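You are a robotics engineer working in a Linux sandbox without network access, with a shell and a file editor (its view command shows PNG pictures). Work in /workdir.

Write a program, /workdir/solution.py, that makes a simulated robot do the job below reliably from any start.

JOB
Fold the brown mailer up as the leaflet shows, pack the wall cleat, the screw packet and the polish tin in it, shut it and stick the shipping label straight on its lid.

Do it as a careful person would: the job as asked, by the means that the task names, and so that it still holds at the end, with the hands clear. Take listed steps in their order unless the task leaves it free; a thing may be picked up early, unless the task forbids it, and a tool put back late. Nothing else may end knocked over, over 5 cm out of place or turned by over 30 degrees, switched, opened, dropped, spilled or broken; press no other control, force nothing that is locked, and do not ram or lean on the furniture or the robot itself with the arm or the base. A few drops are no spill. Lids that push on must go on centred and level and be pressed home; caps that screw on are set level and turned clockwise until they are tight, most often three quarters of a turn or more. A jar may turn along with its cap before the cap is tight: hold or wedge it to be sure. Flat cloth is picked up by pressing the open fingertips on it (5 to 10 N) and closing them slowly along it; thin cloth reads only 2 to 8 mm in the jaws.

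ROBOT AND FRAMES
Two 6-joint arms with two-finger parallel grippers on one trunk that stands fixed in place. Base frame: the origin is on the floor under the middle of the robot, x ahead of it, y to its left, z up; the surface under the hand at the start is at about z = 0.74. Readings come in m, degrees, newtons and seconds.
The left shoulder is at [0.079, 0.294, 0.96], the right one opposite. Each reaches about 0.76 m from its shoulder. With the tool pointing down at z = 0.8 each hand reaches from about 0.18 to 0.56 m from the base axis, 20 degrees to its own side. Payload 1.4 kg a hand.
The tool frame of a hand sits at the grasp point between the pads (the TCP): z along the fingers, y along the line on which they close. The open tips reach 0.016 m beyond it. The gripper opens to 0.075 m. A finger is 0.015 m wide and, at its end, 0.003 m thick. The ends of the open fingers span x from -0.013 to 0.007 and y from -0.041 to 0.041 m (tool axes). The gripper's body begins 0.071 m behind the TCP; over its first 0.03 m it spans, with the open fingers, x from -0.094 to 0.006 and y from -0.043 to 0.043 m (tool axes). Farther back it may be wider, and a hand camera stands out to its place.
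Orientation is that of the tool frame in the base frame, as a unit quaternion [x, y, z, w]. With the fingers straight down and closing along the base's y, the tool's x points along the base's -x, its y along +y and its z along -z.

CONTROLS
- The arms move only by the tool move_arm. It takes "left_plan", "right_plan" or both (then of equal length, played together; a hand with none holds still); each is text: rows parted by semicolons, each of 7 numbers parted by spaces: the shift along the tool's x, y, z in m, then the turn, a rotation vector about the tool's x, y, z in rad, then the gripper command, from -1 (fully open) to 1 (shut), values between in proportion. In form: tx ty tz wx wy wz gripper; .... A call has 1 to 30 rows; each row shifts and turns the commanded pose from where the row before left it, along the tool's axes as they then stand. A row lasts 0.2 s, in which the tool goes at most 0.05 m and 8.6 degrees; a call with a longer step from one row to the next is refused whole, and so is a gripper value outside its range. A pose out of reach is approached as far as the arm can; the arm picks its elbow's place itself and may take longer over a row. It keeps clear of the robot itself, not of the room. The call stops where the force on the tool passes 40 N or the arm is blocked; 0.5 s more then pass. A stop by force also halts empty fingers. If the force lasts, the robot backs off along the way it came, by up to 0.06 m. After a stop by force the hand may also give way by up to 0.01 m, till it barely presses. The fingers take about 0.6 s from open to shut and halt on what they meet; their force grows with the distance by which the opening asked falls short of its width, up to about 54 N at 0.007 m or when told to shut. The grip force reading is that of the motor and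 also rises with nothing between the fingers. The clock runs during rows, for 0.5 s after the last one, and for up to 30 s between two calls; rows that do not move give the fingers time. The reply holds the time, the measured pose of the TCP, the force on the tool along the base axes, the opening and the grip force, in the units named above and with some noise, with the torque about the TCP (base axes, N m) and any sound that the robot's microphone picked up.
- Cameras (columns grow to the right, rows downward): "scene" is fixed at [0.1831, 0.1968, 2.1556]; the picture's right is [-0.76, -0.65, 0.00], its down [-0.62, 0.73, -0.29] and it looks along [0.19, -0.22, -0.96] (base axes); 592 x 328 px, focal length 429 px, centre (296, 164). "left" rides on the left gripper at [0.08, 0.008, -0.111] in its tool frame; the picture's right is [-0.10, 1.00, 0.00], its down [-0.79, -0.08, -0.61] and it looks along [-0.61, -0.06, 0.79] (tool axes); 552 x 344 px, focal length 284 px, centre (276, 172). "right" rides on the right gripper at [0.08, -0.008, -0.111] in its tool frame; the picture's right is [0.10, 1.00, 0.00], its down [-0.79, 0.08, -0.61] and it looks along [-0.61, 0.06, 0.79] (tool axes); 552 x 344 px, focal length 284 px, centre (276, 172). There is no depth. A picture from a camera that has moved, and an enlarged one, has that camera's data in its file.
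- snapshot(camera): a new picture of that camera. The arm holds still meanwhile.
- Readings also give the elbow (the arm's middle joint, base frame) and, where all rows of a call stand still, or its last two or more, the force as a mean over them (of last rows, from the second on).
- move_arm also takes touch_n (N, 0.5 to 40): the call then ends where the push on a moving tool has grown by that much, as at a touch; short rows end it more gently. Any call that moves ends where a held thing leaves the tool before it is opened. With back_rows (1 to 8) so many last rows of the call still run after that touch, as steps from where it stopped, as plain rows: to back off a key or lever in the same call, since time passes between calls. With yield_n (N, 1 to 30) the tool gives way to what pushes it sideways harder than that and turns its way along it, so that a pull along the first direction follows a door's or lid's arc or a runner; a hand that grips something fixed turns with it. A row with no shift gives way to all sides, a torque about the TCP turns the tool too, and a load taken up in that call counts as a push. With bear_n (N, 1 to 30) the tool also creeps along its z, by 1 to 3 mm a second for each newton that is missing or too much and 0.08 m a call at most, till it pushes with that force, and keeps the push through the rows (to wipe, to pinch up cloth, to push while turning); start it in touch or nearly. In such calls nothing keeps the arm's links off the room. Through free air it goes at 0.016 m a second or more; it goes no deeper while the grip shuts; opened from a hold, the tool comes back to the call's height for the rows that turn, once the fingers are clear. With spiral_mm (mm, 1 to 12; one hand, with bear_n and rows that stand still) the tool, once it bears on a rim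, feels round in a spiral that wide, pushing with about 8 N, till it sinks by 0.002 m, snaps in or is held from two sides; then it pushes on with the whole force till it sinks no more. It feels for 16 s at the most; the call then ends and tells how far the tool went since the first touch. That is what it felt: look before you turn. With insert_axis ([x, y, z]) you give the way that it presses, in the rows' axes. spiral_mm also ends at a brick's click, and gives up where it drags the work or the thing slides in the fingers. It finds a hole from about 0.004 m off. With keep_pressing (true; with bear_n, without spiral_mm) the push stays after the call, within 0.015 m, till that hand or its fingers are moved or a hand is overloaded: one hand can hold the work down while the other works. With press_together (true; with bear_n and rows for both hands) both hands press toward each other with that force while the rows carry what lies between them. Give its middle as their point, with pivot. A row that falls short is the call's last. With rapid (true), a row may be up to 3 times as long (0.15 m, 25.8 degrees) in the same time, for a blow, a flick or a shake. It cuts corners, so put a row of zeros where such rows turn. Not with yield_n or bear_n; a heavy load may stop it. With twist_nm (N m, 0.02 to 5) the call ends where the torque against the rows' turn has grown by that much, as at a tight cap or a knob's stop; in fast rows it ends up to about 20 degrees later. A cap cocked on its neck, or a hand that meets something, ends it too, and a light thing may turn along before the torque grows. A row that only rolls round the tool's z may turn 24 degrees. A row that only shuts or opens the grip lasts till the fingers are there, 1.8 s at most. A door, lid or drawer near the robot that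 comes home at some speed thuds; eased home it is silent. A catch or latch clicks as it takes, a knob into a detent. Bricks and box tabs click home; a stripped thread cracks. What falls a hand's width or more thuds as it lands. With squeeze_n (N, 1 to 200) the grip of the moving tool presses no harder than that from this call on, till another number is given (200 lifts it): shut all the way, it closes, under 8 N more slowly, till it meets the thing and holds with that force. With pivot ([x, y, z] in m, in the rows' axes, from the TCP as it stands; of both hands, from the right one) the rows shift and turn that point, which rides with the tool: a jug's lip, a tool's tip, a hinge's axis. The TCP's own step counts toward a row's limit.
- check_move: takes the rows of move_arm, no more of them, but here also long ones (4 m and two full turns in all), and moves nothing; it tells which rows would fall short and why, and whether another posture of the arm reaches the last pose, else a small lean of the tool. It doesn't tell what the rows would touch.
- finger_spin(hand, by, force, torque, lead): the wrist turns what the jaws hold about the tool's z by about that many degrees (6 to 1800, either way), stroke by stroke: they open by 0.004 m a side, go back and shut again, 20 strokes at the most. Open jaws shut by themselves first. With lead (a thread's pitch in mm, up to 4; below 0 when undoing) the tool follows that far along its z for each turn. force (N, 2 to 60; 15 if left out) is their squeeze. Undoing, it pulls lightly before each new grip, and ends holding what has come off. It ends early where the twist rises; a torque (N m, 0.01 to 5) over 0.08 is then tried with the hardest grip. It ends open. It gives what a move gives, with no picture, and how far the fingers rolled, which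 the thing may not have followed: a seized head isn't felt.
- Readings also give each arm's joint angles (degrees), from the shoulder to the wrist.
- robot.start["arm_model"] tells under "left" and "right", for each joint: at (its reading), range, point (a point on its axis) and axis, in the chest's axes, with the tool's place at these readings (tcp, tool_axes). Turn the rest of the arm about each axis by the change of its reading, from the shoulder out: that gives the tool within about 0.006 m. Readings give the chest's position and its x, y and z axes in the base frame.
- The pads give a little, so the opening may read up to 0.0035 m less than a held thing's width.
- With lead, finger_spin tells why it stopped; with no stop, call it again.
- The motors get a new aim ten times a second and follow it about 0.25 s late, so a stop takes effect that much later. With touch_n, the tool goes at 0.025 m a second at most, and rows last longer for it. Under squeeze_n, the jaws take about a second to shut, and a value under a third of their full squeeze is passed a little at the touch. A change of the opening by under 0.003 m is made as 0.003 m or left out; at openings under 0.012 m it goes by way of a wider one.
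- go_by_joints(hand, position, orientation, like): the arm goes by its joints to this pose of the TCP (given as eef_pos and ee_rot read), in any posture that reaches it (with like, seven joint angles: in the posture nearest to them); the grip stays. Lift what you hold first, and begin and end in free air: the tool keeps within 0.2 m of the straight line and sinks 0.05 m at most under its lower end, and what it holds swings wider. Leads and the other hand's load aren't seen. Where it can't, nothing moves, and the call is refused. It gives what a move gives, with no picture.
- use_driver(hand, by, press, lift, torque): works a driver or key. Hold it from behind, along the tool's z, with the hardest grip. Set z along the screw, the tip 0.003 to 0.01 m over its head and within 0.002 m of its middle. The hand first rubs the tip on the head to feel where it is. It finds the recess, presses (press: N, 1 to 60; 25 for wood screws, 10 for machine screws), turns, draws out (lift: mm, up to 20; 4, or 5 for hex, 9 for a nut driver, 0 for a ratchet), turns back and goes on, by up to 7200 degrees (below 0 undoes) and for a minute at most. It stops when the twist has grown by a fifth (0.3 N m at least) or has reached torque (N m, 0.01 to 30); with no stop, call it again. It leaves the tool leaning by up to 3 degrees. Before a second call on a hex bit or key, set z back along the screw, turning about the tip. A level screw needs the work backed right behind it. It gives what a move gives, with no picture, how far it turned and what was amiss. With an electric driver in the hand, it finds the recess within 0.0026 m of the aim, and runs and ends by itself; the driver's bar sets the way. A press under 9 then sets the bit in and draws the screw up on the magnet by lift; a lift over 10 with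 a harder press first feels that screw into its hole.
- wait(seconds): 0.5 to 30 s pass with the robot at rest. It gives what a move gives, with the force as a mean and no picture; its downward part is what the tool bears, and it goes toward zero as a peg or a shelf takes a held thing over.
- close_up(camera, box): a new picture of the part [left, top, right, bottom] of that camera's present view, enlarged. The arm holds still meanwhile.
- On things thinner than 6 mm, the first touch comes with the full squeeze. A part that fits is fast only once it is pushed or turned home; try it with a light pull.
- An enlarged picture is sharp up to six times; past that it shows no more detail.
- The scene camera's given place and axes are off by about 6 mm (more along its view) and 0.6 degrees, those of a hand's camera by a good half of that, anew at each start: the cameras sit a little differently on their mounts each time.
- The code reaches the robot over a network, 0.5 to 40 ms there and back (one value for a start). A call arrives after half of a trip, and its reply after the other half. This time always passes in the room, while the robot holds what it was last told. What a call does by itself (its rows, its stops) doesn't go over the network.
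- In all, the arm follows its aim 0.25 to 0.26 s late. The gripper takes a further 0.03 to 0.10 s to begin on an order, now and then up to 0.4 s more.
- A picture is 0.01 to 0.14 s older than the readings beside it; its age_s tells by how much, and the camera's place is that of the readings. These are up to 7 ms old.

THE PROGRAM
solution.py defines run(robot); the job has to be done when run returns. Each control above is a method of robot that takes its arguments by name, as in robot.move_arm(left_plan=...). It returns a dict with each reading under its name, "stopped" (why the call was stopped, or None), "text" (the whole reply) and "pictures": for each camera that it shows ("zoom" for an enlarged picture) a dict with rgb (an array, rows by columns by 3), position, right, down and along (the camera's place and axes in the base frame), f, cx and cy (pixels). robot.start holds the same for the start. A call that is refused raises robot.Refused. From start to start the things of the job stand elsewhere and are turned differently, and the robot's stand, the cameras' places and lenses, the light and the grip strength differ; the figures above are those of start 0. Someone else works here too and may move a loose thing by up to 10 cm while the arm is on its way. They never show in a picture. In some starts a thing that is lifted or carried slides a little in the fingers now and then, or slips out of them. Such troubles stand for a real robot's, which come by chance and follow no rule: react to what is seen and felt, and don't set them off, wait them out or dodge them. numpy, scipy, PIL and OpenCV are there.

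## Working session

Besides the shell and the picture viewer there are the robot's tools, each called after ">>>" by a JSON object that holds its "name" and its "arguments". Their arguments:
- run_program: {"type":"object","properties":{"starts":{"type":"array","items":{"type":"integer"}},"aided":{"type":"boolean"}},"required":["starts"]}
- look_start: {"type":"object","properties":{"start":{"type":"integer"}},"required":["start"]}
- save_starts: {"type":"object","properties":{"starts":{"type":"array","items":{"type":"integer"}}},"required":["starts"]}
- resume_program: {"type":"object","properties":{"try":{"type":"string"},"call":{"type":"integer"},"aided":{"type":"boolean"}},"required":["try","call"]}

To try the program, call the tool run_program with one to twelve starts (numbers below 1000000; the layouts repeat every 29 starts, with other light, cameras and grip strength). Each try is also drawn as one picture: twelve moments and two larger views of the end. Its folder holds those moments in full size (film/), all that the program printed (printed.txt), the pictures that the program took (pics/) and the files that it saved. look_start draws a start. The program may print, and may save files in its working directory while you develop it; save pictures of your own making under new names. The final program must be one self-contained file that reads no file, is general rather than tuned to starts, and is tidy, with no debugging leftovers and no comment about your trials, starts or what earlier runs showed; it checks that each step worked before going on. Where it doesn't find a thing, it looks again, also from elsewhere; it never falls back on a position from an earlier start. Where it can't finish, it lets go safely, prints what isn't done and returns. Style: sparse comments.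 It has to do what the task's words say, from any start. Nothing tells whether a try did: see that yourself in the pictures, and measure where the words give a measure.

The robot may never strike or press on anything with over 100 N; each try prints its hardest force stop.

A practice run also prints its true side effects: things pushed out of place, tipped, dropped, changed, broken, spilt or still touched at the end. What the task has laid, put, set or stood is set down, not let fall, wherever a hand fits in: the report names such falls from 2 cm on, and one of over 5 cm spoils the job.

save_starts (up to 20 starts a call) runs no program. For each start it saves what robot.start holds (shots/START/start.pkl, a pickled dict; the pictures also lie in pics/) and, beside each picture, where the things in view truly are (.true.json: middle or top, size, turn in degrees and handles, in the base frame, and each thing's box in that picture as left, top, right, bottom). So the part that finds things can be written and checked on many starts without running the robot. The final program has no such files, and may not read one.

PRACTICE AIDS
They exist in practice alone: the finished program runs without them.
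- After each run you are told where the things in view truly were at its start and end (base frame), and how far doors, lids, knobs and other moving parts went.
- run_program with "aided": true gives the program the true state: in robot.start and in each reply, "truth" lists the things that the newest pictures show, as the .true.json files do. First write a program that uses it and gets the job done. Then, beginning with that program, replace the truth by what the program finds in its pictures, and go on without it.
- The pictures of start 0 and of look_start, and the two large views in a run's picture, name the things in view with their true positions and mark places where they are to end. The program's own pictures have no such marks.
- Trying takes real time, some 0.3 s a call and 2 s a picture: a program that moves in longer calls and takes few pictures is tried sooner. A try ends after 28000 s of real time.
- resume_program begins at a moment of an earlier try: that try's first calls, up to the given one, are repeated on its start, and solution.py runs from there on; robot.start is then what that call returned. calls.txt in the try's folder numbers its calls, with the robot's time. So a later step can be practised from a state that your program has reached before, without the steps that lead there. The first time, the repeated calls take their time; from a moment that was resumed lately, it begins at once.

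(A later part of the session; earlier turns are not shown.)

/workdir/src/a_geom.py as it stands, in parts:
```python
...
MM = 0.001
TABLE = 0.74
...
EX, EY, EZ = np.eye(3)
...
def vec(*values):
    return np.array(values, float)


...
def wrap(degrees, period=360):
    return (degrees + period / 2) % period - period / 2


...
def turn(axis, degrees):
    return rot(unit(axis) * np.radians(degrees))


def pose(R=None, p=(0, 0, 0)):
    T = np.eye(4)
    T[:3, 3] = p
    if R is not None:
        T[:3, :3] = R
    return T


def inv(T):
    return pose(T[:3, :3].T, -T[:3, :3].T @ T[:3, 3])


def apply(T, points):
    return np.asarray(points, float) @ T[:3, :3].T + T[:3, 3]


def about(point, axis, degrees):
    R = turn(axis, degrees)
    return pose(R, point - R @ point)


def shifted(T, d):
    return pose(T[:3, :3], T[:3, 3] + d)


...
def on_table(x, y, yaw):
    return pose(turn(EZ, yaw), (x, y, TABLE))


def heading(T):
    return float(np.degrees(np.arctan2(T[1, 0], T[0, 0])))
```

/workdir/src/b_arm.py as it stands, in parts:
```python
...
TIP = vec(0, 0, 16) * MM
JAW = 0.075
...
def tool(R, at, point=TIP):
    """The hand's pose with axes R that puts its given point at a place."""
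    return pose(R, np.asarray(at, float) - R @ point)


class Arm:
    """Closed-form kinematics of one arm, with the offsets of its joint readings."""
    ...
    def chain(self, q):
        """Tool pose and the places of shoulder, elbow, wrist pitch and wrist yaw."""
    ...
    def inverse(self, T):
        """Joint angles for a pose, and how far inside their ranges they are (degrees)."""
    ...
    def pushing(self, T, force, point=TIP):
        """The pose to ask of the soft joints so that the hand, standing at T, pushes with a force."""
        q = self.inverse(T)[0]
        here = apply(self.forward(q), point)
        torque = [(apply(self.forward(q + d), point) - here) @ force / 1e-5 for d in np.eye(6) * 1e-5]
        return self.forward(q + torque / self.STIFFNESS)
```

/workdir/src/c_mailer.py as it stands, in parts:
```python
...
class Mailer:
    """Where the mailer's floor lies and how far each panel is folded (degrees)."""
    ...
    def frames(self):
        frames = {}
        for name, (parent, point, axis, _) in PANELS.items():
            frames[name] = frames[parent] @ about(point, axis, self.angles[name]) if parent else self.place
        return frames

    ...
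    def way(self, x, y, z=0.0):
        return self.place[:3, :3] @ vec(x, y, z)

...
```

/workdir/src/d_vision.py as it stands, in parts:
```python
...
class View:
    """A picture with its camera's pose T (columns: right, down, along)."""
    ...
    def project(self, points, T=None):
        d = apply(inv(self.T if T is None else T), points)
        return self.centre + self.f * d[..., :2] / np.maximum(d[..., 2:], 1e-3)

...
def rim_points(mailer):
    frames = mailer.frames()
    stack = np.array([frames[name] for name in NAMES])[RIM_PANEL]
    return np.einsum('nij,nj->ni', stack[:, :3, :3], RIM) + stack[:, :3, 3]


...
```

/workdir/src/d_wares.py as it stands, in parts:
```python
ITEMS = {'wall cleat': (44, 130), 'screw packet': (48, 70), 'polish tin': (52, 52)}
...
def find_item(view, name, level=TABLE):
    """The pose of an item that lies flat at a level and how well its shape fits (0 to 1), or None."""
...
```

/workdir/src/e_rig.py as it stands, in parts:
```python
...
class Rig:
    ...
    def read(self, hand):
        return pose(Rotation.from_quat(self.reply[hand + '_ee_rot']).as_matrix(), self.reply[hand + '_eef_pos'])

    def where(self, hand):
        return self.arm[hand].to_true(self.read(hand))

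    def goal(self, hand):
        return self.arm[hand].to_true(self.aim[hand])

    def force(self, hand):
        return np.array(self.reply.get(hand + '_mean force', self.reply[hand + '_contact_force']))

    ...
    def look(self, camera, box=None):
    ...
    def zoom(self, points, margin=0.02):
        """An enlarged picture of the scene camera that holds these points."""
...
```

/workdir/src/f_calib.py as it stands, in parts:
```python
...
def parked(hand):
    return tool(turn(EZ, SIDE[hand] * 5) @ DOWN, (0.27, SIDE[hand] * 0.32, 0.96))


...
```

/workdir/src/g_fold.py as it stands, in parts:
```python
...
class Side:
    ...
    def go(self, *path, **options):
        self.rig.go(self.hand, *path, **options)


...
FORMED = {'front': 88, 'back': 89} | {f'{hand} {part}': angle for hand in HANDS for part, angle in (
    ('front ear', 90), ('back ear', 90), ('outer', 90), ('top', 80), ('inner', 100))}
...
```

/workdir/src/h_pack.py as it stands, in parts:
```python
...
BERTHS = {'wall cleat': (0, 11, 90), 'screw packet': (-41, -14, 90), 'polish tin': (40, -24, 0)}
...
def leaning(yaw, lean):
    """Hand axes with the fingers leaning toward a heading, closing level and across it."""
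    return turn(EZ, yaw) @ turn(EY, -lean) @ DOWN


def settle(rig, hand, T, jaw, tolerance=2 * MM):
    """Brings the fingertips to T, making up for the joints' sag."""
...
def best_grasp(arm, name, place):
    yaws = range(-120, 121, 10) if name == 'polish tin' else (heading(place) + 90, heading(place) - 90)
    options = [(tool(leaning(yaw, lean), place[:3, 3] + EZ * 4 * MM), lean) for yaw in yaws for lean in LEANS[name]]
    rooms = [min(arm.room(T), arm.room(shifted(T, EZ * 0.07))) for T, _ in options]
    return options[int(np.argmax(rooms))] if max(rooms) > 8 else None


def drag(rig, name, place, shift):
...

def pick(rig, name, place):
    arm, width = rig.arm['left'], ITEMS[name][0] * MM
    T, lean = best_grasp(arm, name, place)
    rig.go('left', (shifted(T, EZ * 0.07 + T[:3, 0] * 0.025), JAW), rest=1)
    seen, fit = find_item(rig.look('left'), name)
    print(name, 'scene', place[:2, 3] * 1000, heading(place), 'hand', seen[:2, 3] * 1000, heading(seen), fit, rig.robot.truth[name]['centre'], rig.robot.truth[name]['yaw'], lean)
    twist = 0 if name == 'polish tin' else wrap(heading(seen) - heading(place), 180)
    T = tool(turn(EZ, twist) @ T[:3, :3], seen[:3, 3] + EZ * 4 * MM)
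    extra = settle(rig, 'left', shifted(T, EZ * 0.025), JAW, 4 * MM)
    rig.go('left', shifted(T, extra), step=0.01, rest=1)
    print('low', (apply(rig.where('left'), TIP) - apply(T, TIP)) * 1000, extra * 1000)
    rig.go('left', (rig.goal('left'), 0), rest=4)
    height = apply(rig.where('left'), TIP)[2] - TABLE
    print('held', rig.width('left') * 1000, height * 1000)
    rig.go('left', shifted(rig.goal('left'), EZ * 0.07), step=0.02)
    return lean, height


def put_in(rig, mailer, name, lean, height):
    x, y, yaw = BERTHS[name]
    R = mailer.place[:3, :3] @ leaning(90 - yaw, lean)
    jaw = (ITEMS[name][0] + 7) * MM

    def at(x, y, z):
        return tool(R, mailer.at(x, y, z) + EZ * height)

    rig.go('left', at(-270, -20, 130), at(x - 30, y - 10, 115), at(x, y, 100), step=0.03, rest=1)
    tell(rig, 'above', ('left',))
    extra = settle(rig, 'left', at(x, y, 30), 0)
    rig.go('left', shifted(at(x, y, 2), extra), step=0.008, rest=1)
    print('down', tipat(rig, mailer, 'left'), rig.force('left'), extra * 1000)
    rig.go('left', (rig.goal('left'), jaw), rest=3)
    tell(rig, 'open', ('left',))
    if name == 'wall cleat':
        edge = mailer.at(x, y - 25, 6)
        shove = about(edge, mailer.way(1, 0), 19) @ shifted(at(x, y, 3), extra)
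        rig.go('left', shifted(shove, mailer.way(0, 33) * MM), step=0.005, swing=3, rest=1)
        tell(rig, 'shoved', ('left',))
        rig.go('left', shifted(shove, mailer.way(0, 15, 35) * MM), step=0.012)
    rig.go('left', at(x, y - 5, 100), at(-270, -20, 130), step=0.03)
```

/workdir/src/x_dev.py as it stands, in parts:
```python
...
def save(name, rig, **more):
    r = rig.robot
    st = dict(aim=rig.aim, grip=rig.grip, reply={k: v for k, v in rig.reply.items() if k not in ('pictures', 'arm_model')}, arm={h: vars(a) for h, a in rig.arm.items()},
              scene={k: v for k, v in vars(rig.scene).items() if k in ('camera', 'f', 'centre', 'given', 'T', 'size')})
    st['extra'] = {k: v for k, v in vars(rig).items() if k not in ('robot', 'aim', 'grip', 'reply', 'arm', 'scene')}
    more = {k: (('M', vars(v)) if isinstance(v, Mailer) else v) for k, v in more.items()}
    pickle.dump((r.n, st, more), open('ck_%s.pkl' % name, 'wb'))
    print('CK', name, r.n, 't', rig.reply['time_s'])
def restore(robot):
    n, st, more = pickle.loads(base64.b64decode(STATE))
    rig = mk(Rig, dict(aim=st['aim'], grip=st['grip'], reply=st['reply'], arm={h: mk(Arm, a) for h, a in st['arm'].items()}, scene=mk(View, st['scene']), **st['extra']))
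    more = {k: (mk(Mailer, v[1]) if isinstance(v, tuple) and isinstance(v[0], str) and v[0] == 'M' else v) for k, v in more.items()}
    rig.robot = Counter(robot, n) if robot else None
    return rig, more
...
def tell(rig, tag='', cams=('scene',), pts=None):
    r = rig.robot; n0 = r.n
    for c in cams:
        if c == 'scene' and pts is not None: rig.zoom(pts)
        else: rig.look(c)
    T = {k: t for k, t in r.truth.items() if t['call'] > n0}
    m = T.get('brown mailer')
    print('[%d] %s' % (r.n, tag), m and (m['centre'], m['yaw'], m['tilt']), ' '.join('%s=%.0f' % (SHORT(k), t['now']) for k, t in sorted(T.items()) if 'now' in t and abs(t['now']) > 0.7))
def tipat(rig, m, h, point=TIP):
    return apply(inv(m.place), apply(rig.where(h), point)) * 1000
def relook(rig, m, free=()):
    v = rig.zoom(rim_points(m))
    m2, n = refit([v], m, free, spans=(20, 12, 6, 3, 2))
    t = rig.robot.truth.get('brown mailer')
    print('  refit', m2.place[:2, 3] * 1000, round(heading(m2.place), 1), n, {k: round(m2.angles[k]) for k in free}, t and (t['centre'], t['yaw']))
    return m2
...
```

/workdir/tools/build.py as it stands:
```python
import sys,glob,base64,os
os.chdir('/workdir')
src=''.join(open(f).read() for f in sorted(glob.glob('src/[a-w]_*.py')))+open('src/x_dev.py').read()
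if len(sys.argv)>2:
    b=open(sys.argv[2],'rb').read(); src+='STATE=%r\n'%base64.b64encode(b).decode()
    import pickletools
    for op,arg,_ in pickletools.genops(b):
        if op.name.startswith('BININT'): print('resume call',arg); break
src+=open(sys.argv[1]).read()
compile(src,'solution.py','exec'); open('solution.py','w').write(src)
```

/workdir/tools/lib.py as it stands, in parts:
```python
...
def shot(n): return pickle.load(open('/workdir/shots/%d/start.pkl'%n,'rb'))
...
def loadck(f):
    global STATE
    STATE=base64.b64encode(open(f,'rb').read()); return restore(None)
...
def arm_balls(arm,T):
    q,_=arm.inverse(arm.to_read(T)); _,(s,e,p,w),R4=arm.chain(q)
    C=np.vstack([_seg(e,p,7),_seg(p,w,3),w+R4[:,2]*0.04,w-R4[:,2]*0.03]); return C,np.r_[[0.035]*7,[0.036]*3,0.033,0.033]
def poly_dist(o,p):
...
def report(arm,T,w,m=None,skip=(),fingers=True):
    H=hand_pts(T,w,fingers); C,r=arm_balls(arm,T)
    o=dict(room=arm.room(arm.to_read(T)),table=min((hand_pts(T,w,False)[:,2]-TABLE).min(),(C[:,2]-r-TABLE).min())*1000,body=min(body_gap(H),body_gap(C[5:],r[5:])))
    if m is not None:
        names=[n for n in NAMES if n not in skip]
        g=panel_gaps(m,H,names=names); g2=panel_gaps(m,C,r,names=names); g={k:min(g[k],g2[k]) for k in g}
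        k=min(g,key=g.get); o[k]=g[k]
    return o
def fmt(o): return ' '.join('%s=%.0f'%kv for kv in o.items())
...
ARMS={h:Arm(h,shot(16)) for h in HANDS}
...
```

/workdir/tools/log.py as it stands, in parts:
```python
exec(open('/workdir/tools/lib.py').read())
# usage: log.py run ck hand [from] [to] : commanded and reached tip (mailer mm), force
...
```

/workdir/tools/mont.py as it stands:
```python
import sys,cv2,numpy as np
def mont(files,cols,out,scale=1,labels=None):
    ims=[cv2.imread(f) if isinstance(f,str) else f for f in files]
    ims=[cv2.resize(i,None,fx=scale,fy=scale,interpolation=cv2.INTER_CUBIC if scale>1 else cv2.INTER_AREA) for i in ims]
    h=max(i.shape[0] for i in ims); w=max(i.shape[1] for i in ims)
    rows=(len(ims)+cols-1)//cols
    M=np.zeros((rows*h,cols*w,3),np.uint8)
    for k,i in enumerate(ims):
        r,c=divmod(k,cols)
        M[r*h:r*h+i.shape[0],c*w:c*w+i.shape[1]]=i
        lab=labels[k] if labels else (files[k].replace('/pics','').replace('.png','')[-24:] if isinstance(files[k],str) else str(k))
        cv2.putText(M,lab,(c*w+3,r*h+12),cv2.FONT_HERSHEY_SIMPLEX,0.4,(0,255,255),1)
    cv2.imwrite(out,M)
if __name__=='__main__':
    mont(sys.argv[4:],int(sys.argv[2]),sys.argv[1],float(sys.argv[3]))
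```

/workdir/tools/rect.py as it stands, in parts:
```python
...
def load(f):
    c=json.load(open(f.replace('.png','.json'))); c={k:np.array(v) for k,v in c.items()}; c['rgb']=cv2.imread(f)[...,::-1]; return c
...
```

```bash
cd /workdir; python3 - <<'E'
s=open('src/h_pack.py').read()
a=s.index('def pick('); 
s=s[:a]+'''def pick(rig, name, place):
    arm, width = rig.arm['left'], ITEMS[name][0] * MM
    T, lean = best_grasp(arm, name, place)
    rig.go('left', (shifted(T, EZ * 0.07 + T[:3, 0] * 0.025), JAW), rest=1)
    seen, fit = find_item(rig.look('left'), name)
    twist = 0 if name == 'polish tin' else wrap(heading(seen) - heading(place), 180)
    T = tool(turn(EZ, twist) @ T[:3, :3], seen[:3, 3] + EZ * MM)
    rig.go('left', (shifted(T, EZ * 0.025), width + 0.02), step=0.02, rest=1)
    rig.go('left', arm.pushing(T, -EZ * 4), step=0.008, rest=1)
    print(name, lean, 'low', (apply(rig.where('left'), TIP) - apply(T, TIP)) * 1000, rig.force('left'))
    rig.go('left', (rig.goal('left'), 0), rest=6, squeeze_n=30)
    print('held', rig.width('left') * 1000)
    rig.go('left', shifted(T, EZ * 0.01), shifted(T, EZ * 0.07), step=0.015)
    return lean


def put_in(rig, mailer, name, lean):
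    x, y, yaw = BERTHS[name]
    R = mailer.place[:3, :3] @ leaning(90 - yaw, lean)
    jaw = (ITEMS[name][0] + 6) * MM

    def at(x, y, z):
        return tool(R, mailer.at(x, y, z))

    rig.go('left', at(-270, -20, 130), at(x - 30, y - 10, 115), at(x, y, 100), step=0.03, rest=1)
    tell(rig, 'above', ('left',))
    extra = settle(rig, 'left', at(x, y, 30), 0)
    rig.go('left', shifted(at(x, y, 3), extra), step=0.008, rest=1)
    print('down', tipat(rig, mailer, 'left'), rig.force('left'), extra * 1000)
    rig.go('left', (shifted(at(x, y, 4), extra), jaw), rest=3, squeeze_n=200)
    tell(rig, 'open', ('left',))
    if name == 'wall cleat':
        edge = mailer.at(x, y - 25, 6)
        shove = about(edge, mailer.way(1, 0), 19) @ shifted(at(x, y, 7), extra)
        rig.go('left', shifted(shove, mailer.way(0, 33) * MM), step=0.005, swing=3, rest=1)
        tell(rig, 'shoved', ('left',))
        rig.go('left', shifted(shove, mailer.way(0, 15, 35) * MM), step=0.012)
    rig.go('left', at(x, y - 5, 100), at(-270, -20, 130), step=0.03)
'''
s=s.replace("place[:3, 3] + EZ * 4 * MM), lean)","place[:3, 3]), lean)")
open('src/h_pack.py','w').write(s)
E
cat > src/x1.py <<'E'
def items(rig):
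    v=rig.look('scene'); v=rig.zoom(vec((0.3,0.15,TABLE),(0.7,0.15,TABLE),(0.7,0.42,TABLE),(0.3,0.42,TABLE)))
    return {k:find_item(v,k)[0] for k in ITEMS}
def where_items(rig,m):
    rig.zoom(rim_points(m)); T=rig.robot.truth; b=T['brown mailer']; B=inv(on_table(*b['centre'][:2],b['yaw']))
    print(b['centre'],b['yaw'],[(k,apply(B,T[k]['centre'])*1000,wrap(T[k]['yaw']-b['yaw'],180),T[k]['tilt']) for k in ITEMS if k in T])
def run(robot):
    rig,st=restore(robot); m=st['m']
    I=items(rig)
    drag(rig,'screw packet',I['screw packet'],vec(-0.09,0.04,0))
    rig.go('left',parked('left'))
    I=items(rig)
    for k in ITEMS:
        put_in(rig,m,k,pick(rig,k,I[k]))
        where_items(rig,m)
    rig.go('left',parked('left'))
    m=relook(rig,m,['lid'])
    save('packed',rig,m=m)
E
python3 tools/build.py src/x1.py runs/048_start16/ck_box.pkl
```

```text
resume call 203
```

>>> {"name": "resume_program", "arguments": {"try": "048_start16", "call": 203, "aided": true}}

```text
start 16: the program crashed; ended at 393 s after 38 calls; force stops 0; side effects: kit mailer front is still touched; kit screws is still touched; picture: runs/053_start16/film.png
truly, at the start (base frame, m): brown mailer middle [0.359, -0.008, 0.741], turned -86.0 degrees; wall cleat middle [0.361, 0.336, 0.748], turned 73.0 degrees; brown mailer inside top [0.363, -0.008, 0.743], turned -86.0 degrees; screw packet middle [0.631, 0.23, 0.748], turned -30.0 degrees; polish tin middle [0.496, 0.379, 0.748], turned -11.0 degrees; shipping label middle [0.49, -0.328, 0.815], turned -81.0 degrees; brown mailer left inner wall middle [0.345, 0.204, 0.741], turned to 0.0 degrees (shut 90.0, open 0.0); brown mailer left wall top middle [0.347, 0.167, 0.741], turned to 0.0 degrees (shut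 90.0, open 0.0); brown mailer left outer wall middle [0.35, 0.129, 0.741], turned to 0.0 degrees (shut 90.0, open 0.0); brown mailer left front ear middle [0.252, 0.114, 0.741], turned to -0.0 degrees (shut 90.0, open 0.0); brown mailer left back ear middle [0.449, 0.128, 0.741], turned to 0.0 degrees (shut 90.0, open 0.0); brown mailer right inner wall middle [0.373, -0.221, 0.741], turned to 0.0 degrees (shut 90.0, open 0.0); label feeder middle [0.522, -0.323, 0.777], turned -81.0 degrees; brown mailer left lid wing middle [0.55, 0.123, 0.741], turned to 0.0 degrees (shut 90.0, open 0.0); brown mailer front wall middle [0.26, -0.015, 0.741], turned to 0.0 degrees (shut 90.0, open 0.0); brown mailer right wall top middle [0.371, -0.184, 0.741], turned to 0.0 degrees (shut 90.0, open 0.0)
truly, at the end (base frame, m): brown mailer middle [0.397, -0.011, 0.741], turned -98.0 degrees; wall cleat middle [0.413, -0.015, 0.751], turned -11.0 degrees; brown mailer inside top [0.401, -0.012, 0.743], turned -98.0 degrees; screw packet middle [0.347, 0.033, 0.767], turned -5.0 degrees; polish tin middle [0.496, 0.379, 0.748], turned -11.0 degrees; shipping label middle [0.49, -0.328, 0.815], turned -81.0 degrees; brown mailer front wall middle [0.332, -0.002, 0.776], turned to 90.9 degrees (shut 90.0, open 0.0); brown mailer left front ear middle [0.376, 0.093, 0.774], turned to 89.6 degrees (shut 90.0, open 0.0); brown mailer left inner wall middle [0.41, 0.084, 0.778], turned to 100.9 degrees (shut 90.0, open 0.0); brown mailer left outer wall middle [0.411, 0.091, 0.776], turned to 89.7 degrees (shut 90.0, open 0.0); brown mailer left wall top middle [0.411, 0.088, 0.811], turned to 78.3 degrees (shut 90.0, open 0.0); brown mailer back wall middle [0.462, -0.02, 0.776],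 turned to 89.8 degrees (shut 90.0, open 0.0); brown mailer right inner wall middle [0.383, -0.106, 0.777], turned to 97.7 degrees (shut 90.0, open 0.0); brown mailer lid middle [0.462, -0.02, 0.874], turned to -0.2 degrees (shut 90.0, open 0.0); brown mailer right wall top middle [0.383, -0.11, 0.811], turned to 81.6 degrees (shut 90.0, open 0.0); brown mailer right outer wall middle [0.382, -0.113, 0.776], turned to 89.7 degrees (shut 90.0, open 0.0)
truly, parts that move: brown mailer left inner wall turns from 90 (shut) to 0 (open) degrees: 0 at the start, 0 to 100.9 on the way, 100.9 at the end; brown mailer left wall top turns from 90 (shut) to 0 (open) degrees: 0 at the start, 0 to 79.1 on the way, 78.3 at the end; brown mailer left outer wall turns from 90 (shut) to 0 (open) degrees: 0 at the start, 0 to 89.7 on the way, 89.7 at the end; brown mailer left front ear turns from 90 (shut) to 0 (open) degrees: -0 at the start, -0 to 89.6 on the way, 89.6 at the end; brown mailer left back ear turns from 90 (shut) to 0 (open) degrees: 0 at the start, 0 to 0 on the way, 0 at the end; brown mailer right inner wall turns from 90 (shut) to 0 (open) degrees: 0 at the start, 0 to 97.9 on the way, 97.7 at the end; brown mailer left lid wing turns from 90 (shut) to 0 (open) degrees: 0 at the start, -1.6 to 0.1 on the way, -1.5 at the end; brown mailer front wall turns from 90 (shut) to 0 (open) degrees: 0 at the start, 0 to 91 on the way, 90.9 at the end
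[207] over ([0.363, -0.005, 0.741], -91.0, 0) back=89 Linner=100 Louter=90 Ltop=79 Rinner=98 Router=90 Rtop=82
[617.8 244.1 754.5] [-8.4  0.5 11. ]
[546.3 278.5 756. ] [ 5.2 -2.4  6.5]
wall cleat 8 low [-2.8  0.3 -1.2] [-0.5 -0.3  2.5]
held 43.2
[221] above ([0.363, -0.005, 0.741], -91.0, 0) back=89 front=89 Linner=100 Louter=90 Ltop=79 Rinner=98 Rtop=82
down [-1.1  8.2  5. ] [-2.2  1.4  6.7] [ 0.6  0.7 -2.4]
[226] open ([0.368, -0.008, 0.742], -90.0, 0) back=88 front=89 Linner=100 Louter=90 Ltop=79 lid=-8 Rinner=98 Router=90 Rtop=82
[228] shoved ([0.377, -0.007, 0.741], -90.0, 0) back=89 front=89 Linner=100 Louter=90 Ltop=79 lid=-1 Rinner=98 Router=90 Rtop=82
[0.378, -0.008, 0.741] -90.0 [('wall cleat', array([ 1., 18., 11.]), 86.0, 0), ('screw packet', array([-272.,  177.,    8.]), 59.0, 0), ('polish tin', array([-387.,  118.,    8.]), 79.0, 0)]
screw packet 24 low [-5.5 -0.9 -0.7] [ 1.5 -0.4 10.5]
held 47.300000000000004
[240] above ([0.389, -0.01, 0.741], -98.0, 0) back=89 front=89 Lfront ear=90 Linner=100 Lwing=-2 Louter=90 Ltop=79 lid=-1 Rtop=82 tuck=10
Traceback (most recent call last):
  File "solution.py", line 1234, in run
    put_in(rig,m,k,pick(rig,k,I[k]))
    ~~~~~~^^^^^^^^^^^^^^^^^^^^^^^^^^
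  File "solution.py", line 1140, in put_in
    extra = settle(rig, 'left', at(x, y, 30), 0)
  File "solution.py", line 1083, in settle
    rig.go(hand, (shifted(T, extra), jaw), step=0.015, rest=1)
    ~~~~~~^^^^^^^^^^^^^^^^^^^^^^^^^^^^^^^^^^^^^^^^^^^^^^^^^^^^
  File "solution.py", line 612, in go
    self.move({hand: list(path)}, **options)
    ~~~~~~~~~^^^^^^^^^^^^^^^^^^^^^^^^^^^^^^^
  File "solution.py", line 590, in move
    self.play(tracks, **options)
    ~~~~~~~~~^^^^^^^^^^^^^^^^^^^
  File "solution.py", line 1212, in _logged
    try: _play(self,tracks,**o)
         ~~~~~^^^^^^^^^^^^^^^^^
  File "solution.py", line 609, in play
    raise Trouble(self.reply['stopped'] or text[text.index('out of reach'):].split('\n')[0])
<run_path>.Trouble: stopped in row 6 (left hand): the held thing left the tool; the commanded pose is now the measured one
```

```bash
cd /workdir; ls runs/053_start16/pics | grep png | tr '\n' ' '; python3 - <<'E'
exec(open('/workdir/tools/lib.py').read())
fs=sorted(glob.glob('runs/053_start16/pics/*left.png'))
fl=sorted(glob.glob('runs/053_start16/film/*'))
mont([fs[2],fs[3],fs[4],fs[6],fl[6],fl[-1]],2,'v/a.png',1)
m=Mailer(on_table(0.362,0,-90),FORMED)
for x,y,yaw,lean in ((0,11,90,8),(0,11,90,20),(-41,-14,90,24),(40,-24,0,15)):
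    R=m.place[:3,:3]@leaning(90-yaw,lean)
    for z in (3,50,100):
        T=tool(R,m.at(x,y,z)); print(x,y,z,lean,fmt(report(ARMS['left'],T,0.05,m,skip=('floor',))))
E
```

```text
248_zoom.png 249_scene.png 250_zoom.png 252_left.png 257_scene.png 258_zoom.png 260_left.png 266_left.png 272_left.png 274_left.png 277_zoom.png 279_left.png 287_left.png 0 11 3 8 room=48 table=45 body=145 lid=-4
0 11 50 8 room=40 table=92 body=157 tuck=-4
0 11 100 8 room=31 table=142 body=157 tuck=8
0 11 3 20 room=62 table=41 body=138 lid=-5
0 11 50 20 room=54 table=88 body=156 tuck=-5
0 11 100 20 room=45 table=138 body=156 lid=11
-41 -14 3 24 room=60 table=40 body=130 front=7
-41 -14 50 24 room=63 table=87 body=130 front=18
-41 -14 100 24 room=53 table=137 body=130 tuck=29
40 -24 3 15 room=54 table=43 body=47 right inner=10
40 -24 50 15 room=46 table=90 body=47 lid=18
40 -24 100 15 room=37 table=140 body=62 lid=19
```

View /workdir/v/a.png

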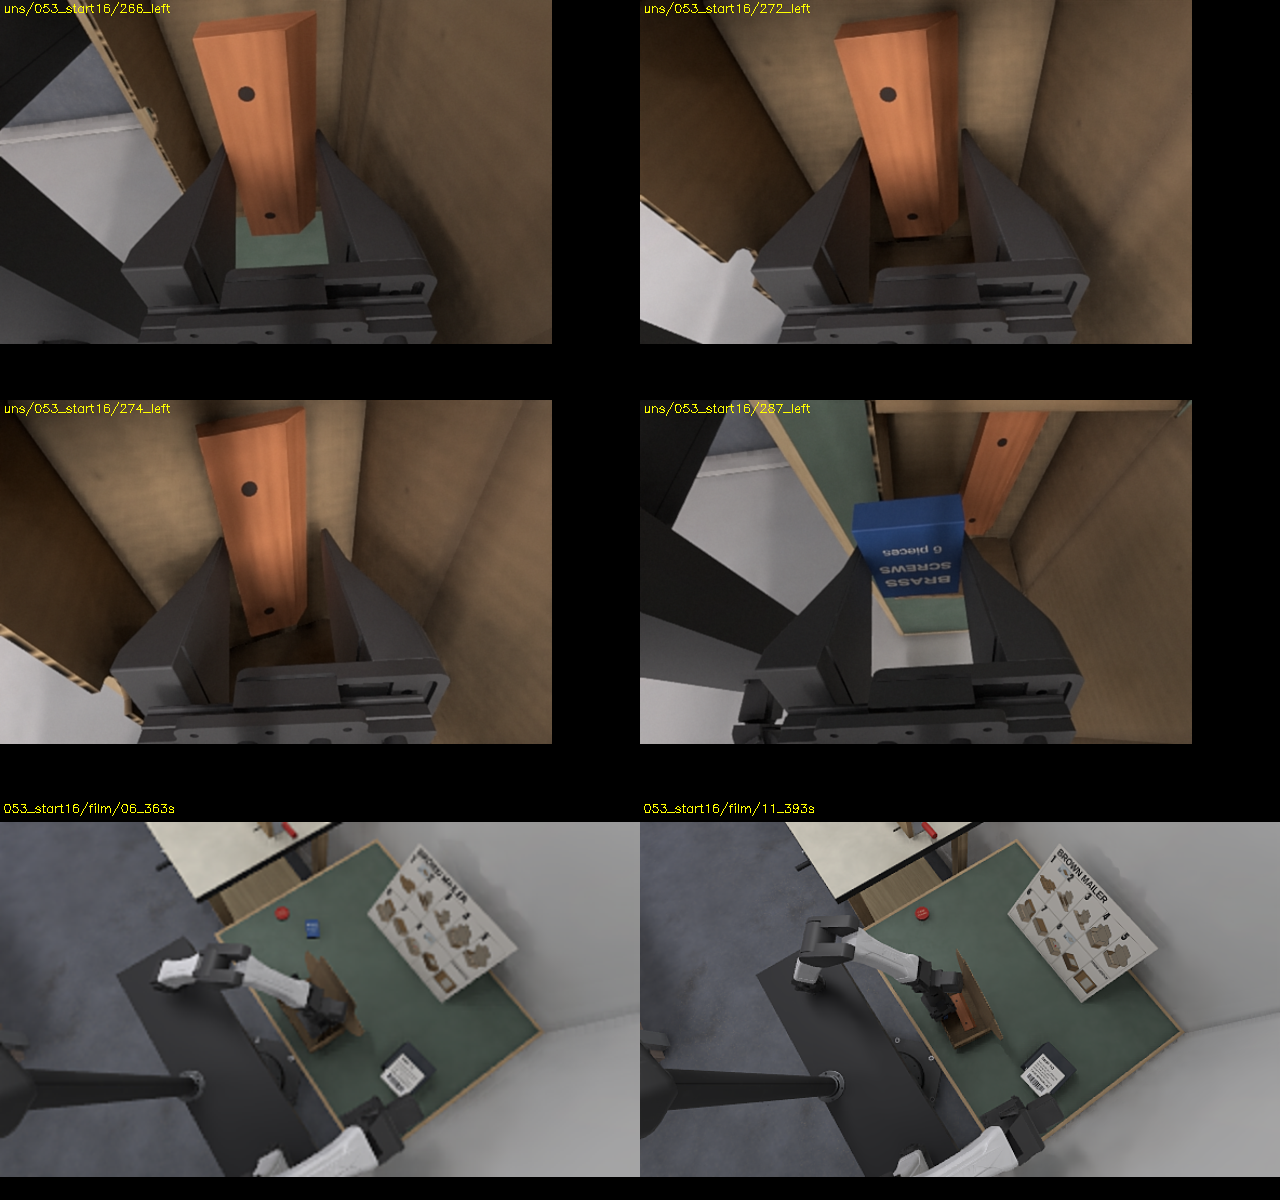

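```bash
cd /workdir; python3 - <<'E'
exec(open('/workdir/tools/lib.py').read())
rig,st=loadck('runs/048_start16/ck_box.pkl'); m=st['m']
L=pickle.load(open('runs/053_start16/log.pkl','rb'))
for n,aim,r,o in L:
    if n in (225,227,239):
        rig.reply=r; arm=rig.arm['left']; q=arm.inverse(rig.read('left'))[0]+arm.offset
        T,(s,e,p,w),R4=arm.chain(q)
        box={225:(0.005,-0.003,1,-8,0),227:(0.014,-0.002,1,-1,0),239:(0.026,-0.005,-7,-1,10)}[n]
        mm=Mailer(on_table(m.place[0,3]+box[0],m.place[1,3]+box[1],heading(m.place)+box[2]),FORMED|{'back':88,'lid':box[3],'tuck':box[4]})
        F=inv(mm.frames()['lid'])
        print(n,'w',apply(F,w)*1000,'p',apply(F,p)*1000,'R4z',F[:3,:3]@R4[:,2]*100,'R4y',F[:3,:3]@R4[:,1]*100)
a=cv2.imread('runs/053_start16/film/11_393s.png'); print(a.shape)
ims=[]
for n in (9,16,17,22,6,23):
    s=shot(n); 
    rgb=s['pictures']['scene']['rgb']; v=View(s['pictures']['scene'],'scene')
    h='right' if n!=6 else 'left'
    arm=Arm(h,s); T=pose(Rotation.from_quat(s[h+'_ee_rot']).as_matrix(),s[h+'_eef_pos']); _,(sh,e,p,w),R4=arm.chain(arm.inverse(T)[0])
    c=v.project(w); k=5; im=cv2.warpAffine(rgb[...,::-1],np.array([[k,0,220-k*(c[0]-.5)],[0,k,200-k*(c[1]-.5)]]),(440,400),flags=cv2.INTER_CUBIC)
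    im=(255*(im/255.)**0.6).astype(np.uint8)
    C,r=arm_balls(arm,T)
    for cc,rr in zip(C[6:],r[6:]):
        px=(v.project(cc)-c)*k+(220,200); cv2.circle(im,tuple(px.astype(int)),int(k*v.f*rr/apply(inv(v.T),cc)[2]),(0,255,255),1)
    ims.append(im)
mont(ims,3,'v/a.png',1)
E
```

```text
225 w [ 14.  242.5  84.5] p [  8.8 314.2 102.1] R4z [ 71.8  21.4 -66.2] R4y [-69.3  12.5 -71. ]
227 w [ 12.3 250.7 111.2] p [ -3.5 320.8 128.6] R4z [ 72.4  31.6 -61.3] R4y [-65.6   4.  -75.4]
239 w [-76.  343.6 131.7] p [-85.7 414.2 151.8] R4z [ 49.2  29.9 -81.8] R4y [-86.1   2.7 -50.8]
(400, 640, 3)
```

View /workdir/v/a.png

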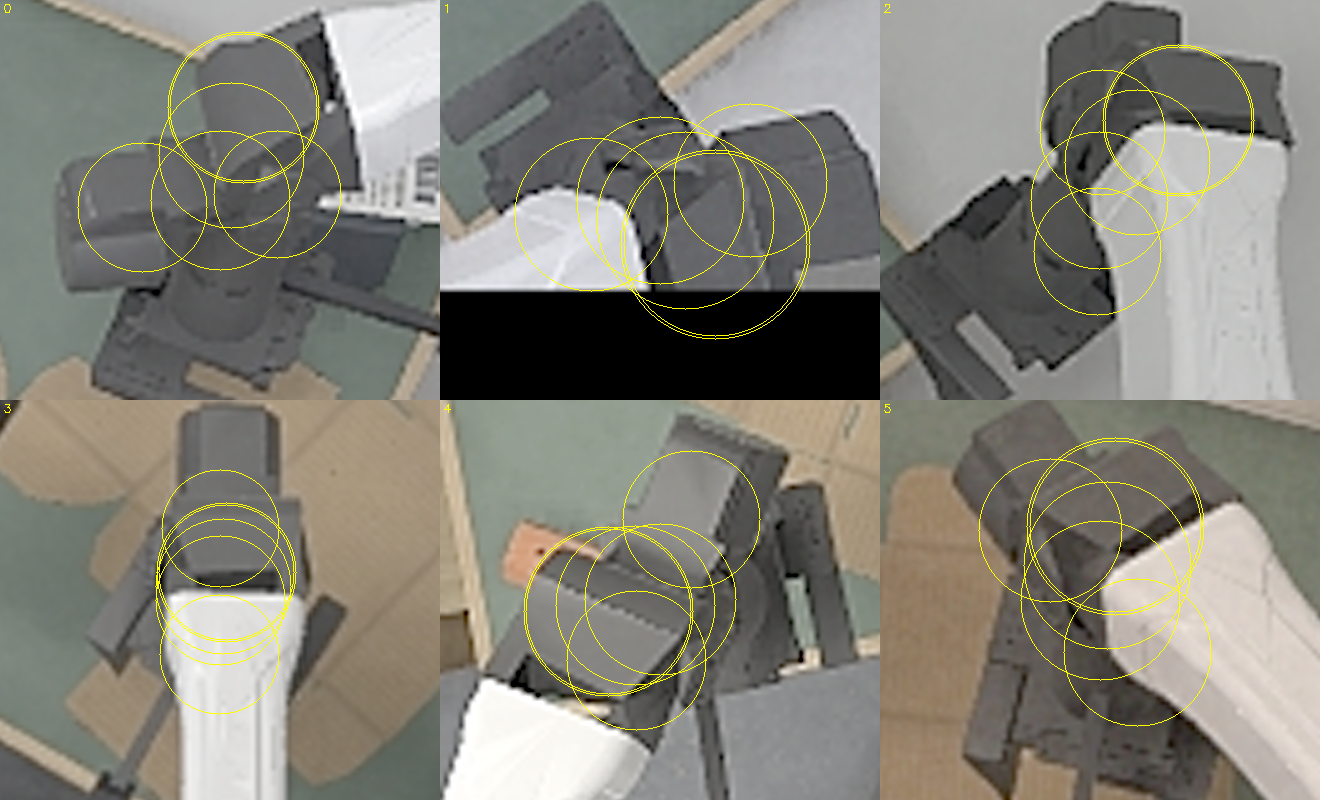

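```bash
cd /workdir; sed -i 's/w+R4\[:,2\]\*0.04,w-R4\[:,2\]\*0.03\]); return C,np.r_\[\[0.035\]\*7,\[0.036\]\*3,0.033,0.033\]/w+R4[:,2]*0.04,w+R4[:,2]*0.075,w-R4[:,2]*0.02]); return C,np.r_[[0.035]*7,[0.038]*3,0.033,0.033,0.03]/' tools/lib.py; grep -n "0.075" tools/lib.py | cut -c1-100; python3 - <<'E'
exec(open('/workdir/tools/lib.py').read())
for y0 in (0,-0.04):
  m=Mailer(on_table(0.362,y0,-90),FORMED)
  for x,y,yaw,lean,tilt,w in ((0,37,90,8,20,.054),(0,37,90,16,20,.054),(0,37,90,24,20,.054),(-44,-15,90,0,0,.054),(-44,-15,90,8,0,.054),(-44,-15,90,24,0,.054),(42,-26,0,12,0,.058),(42,-26,0,18,0,.058)):
    R=m.place[:3,:3]@turn(EX,tilt)@leaning(90-yaw,lean)
    o=[]
    for d in (0,40,80,115):
        T=tool(R,m.at(x,y-d*np.tan(np.radians(tilt)),3+d+7*(tilt>0))); r=report(ARMS['left'],T,w,m,skip=('floor',)); r.pop('table'); r.pop('body'); o.append(fmt(r))
    print(y0,x,y,lean,tilt,' | '.join(o))
E
```

```text
34:    C=np.vstack([_seg(e,p,7),_seg(p,w,3),w+R4[:,2]*0.04,w+R4[:,2]*0.075,w-R4[:,2]*0.02]); return 
0 0 37 8 20 room=69 back=-1 | room=64 back=15 | room=57 lid=30 | room=51 lid=43
0 0 37 16 20 room=67 back=-1 | room=66 back=14 | room=66 lid=30 | room=60 lid=43
0 0 37 24 20 room=60 back=-1 | room=58 back=14 | room=59 lid=29 | room=60 lid=43
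0 -44 -15 0 0 room=47 lid=-3 | room=40 tuck=-2 | room=33 tuck=-1 | room=26 tuck=17
0 -44 -15 8 0 room=56 lid=-4 | room=49 tuck=-4 | room=41 tuck=0 | room=34 tuck=25
0 -44 -15 24 0 room=59 tuck=-8 | room=62 tuck=-7 | room=56 tuck=4 | room=49 tuck=32
0 42 -26 12 0 room=51 right inner=4 | room=44 tuck=11 | room=37 lid=16 | room=30 tuck=16
0 42 -26 18 0 room=57 right inner=4 | room=51 right inner=13 | room=43 right inner=24 | room=36 tuck=26
-0.04 0 37 8 20 room=58 back=-1 | room=59 back=15 | room=52 lid=30 | room=46 lid=43
-0.04 0 37 16 20 room=68 back=-1 | room=69 back=14 | room=63 lid=30 | room=57 lid=43
-0.04 0 37 24 20 room=68 back=-1 | room=67 back=14 | room=67 lid=29 | room=67 lid=43
-0.04 -44 -15 0 0 room=42 lid=1 | room=35 tuck=2 | room=28 tuck=2 | room=21 tuck=19
-0.04 -44 -15 8 0 room=52 lid=-1 | room=45 tuck=-0 | room=38 tuck=4 | room=31 tuck=27
-0.04 -44 -15 24 0 room=66 tuck=-3 | room=64 tuck=-3 | room=56 tuck=8 | room=48 lid=35
-0.04 42 -26 12 0 room=43 right inner=4 | room=38 right top=14 | room=31 lid=16 | room=24 tuck=16
-0.04 42 -26 18 0 room=49 right inner=4 | room=44 right top=13 | room=37 right top=24 | room=30 tuck=26
```

```bash
cd /workdir; python3 - <<'E'
exec(open('/workdir/tools/lib.py').read())
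for X,y0,yaw0 in ((0.37,-0.04,-75),(0.37,-0.04,-68),(0.40,-0.04,-70),(0.33,-0.04,-70),(0.38,-0.12,-75)):
  m=Mailer(on_table(X,y0,yaw0),FORMED)
  for x,y,yaw,lean,tilt,w in ((0,36,90,8,20,.054),(-44,-14,90,0,0,.054),(-44,-14,90,20,0,.054),(40,-26,0,15,0,.058)):
    R=m.place[:3,:3]@turn(EX,tilt)@leaning(90-yaw,lean)
    o=[]
    for d in (0,40,100):
        T=tool(R,m.at(x,y-d*np.tan(np.radians(tilt)),3+d+7*(tilt>0))); r=report(ARMS['left'],T,w,m,skip=('floor','front','back')); r.pop('table'); o.append(fmt(r))
    R=m.place[:3,:3]@leaning(90-yaw,lean)
    r=report(ARMS['left'],tool(R,m.at(-250,-20,120)),w,m); r.pop('table')
    print(X,y0,yaw0,x,y,lean,' | '.join(o),'|| gate',fmt(r))
E
```

```text
0.37 -0.04 -75 0 36 8 room=51 body=121 lid=7 | room=51 body=128 lid=17 | room=41 body=117 lid=39 || gate room=41 body=74 left wing=53
0.37 -0.04 -75 -44 -14 0 room=40 body=135 lid=16 | room=33 body=136 tuck=16 | room=23 body=136 tuck=22 || gate room=37 body=77 left wing=45
0.37 -0.04 -75 -44 -14 20 room=69 body=124 tuck=13 | room=63 body=127 tuck=14 | room=51 body=127 lid=34 || gate room=41 body=70 left wing=71
0.37 -0.04 -75 40 -26 15 room=37 body=64 right inner=6 | room=34 body=64 right top=15 | room=22 body=71 lid=21 || gate room=43 body=82 left wing=65
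0.37 -0.04 -68 0 36 8 room=49 body=121 lid=7 | room=48 body=127 lid=17 | room=37 body=106 lid=39 || gate room=43 body=52 left wing=53
0.37 -0.04 -68 -44 -14 0 room=40 body=123 lid=24 | room=33 body=123 tuck=25 | room=22 body=123 tuck=30 || gate room=37 body=55 left wing=45
0.37 -0.04 -68 -44 -14 20 room=68 body=107 left top=19 | room=65 body=107 tuck=23 | room=53 body=107 lid=34 || gate room=35 body=49 left wing=71
0.37 -0.04 -68 40 -26 15 room=34 body=72 right inner=6 | room=30 body=72 right top=15 | room=19 body=79 lid=21 || gate room=40 body=58 left wing=65
0.4 -0.04 -70 0 36 8 room=42 body=145 lid=7 | room=42 body=154 lid=17 | room=36 body=139 lid=39 || gate room=42 body=84 left wing=53
0.4 -0.04 -70 -44 -14 0 room=35 body=158 lid=18 | room=29 body=158 tuck=19 | room=18 body=158 tuck=25 || gate room=36 body=87 left wing=45
0.4 -0.04 -70 -44 -14 20 room=68 body=129 tuck=16 | room=61 body=143 tuck=17 | room=50 body=143 lid=34 || gate room=42 body=71 left wing=71
0.4 -0.04 -70 40 -26 15 room=25 body=99 right inner=6 | room=22 body=99 right top=15 | room=11 body=99 lid=21 || gate room=46 body=82 left wing=65
0.33 -0.04 -70 0 36 8 room=58 body=101 lid=7 | room=52 body=90 lid=17 | room=40 body=80 lid=39 || gate room=38 body=26 left wing=53
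0.33 -0.04 -70 -44 -14 0 room=44 body=88 lid=27 | room=38 body=88 tuck=27 | room=27 body=93 tuck=33 || gate room=37 body=27 left wing=45
0.33 -0.04 -70 -44 -14 20 room=60 body=73 left top=19 | room=62 body=73 tuck=26 | room=56 body=76 lid=34 || gate room=30 body=24 left wing=71
0.33 -0.04 -70 40 -26 15 room=41 body=29 right inner=6 | room=35 body=34 right top=15 | room=24 body=65 lid=21 || gate room=34 body=36 left wing=65
0.38 -0.12 -75 0 36 8 room=13 body=128 lid=7 | room=13 body=137 lid=17 | room=5 body=125 lid=39 || gate room=41 body=84 left wing=53
0.38 -0.12 -75 -44 -14 0 room=7 body=145 lid=22 | room=2 body=145 tuck=22 | room=-17 body=146 tuck=29 || gate room=34 body=87 left wing=45
0.38 -0.12 -75 -44 -14 20 room=53 body=124 left top=19 | room=51 body=137 tuck=21 | room=44 body=137 lid=34 || gate room=49 body=80 left wing=71
0.38 -0.12 -75 40 -26 15 room=-17 body=74 right inner=6 | room=-17 body=74 right inner=15 | room=-17 body=81 lid=21 || gate room=44 body=82 left wing=65
```

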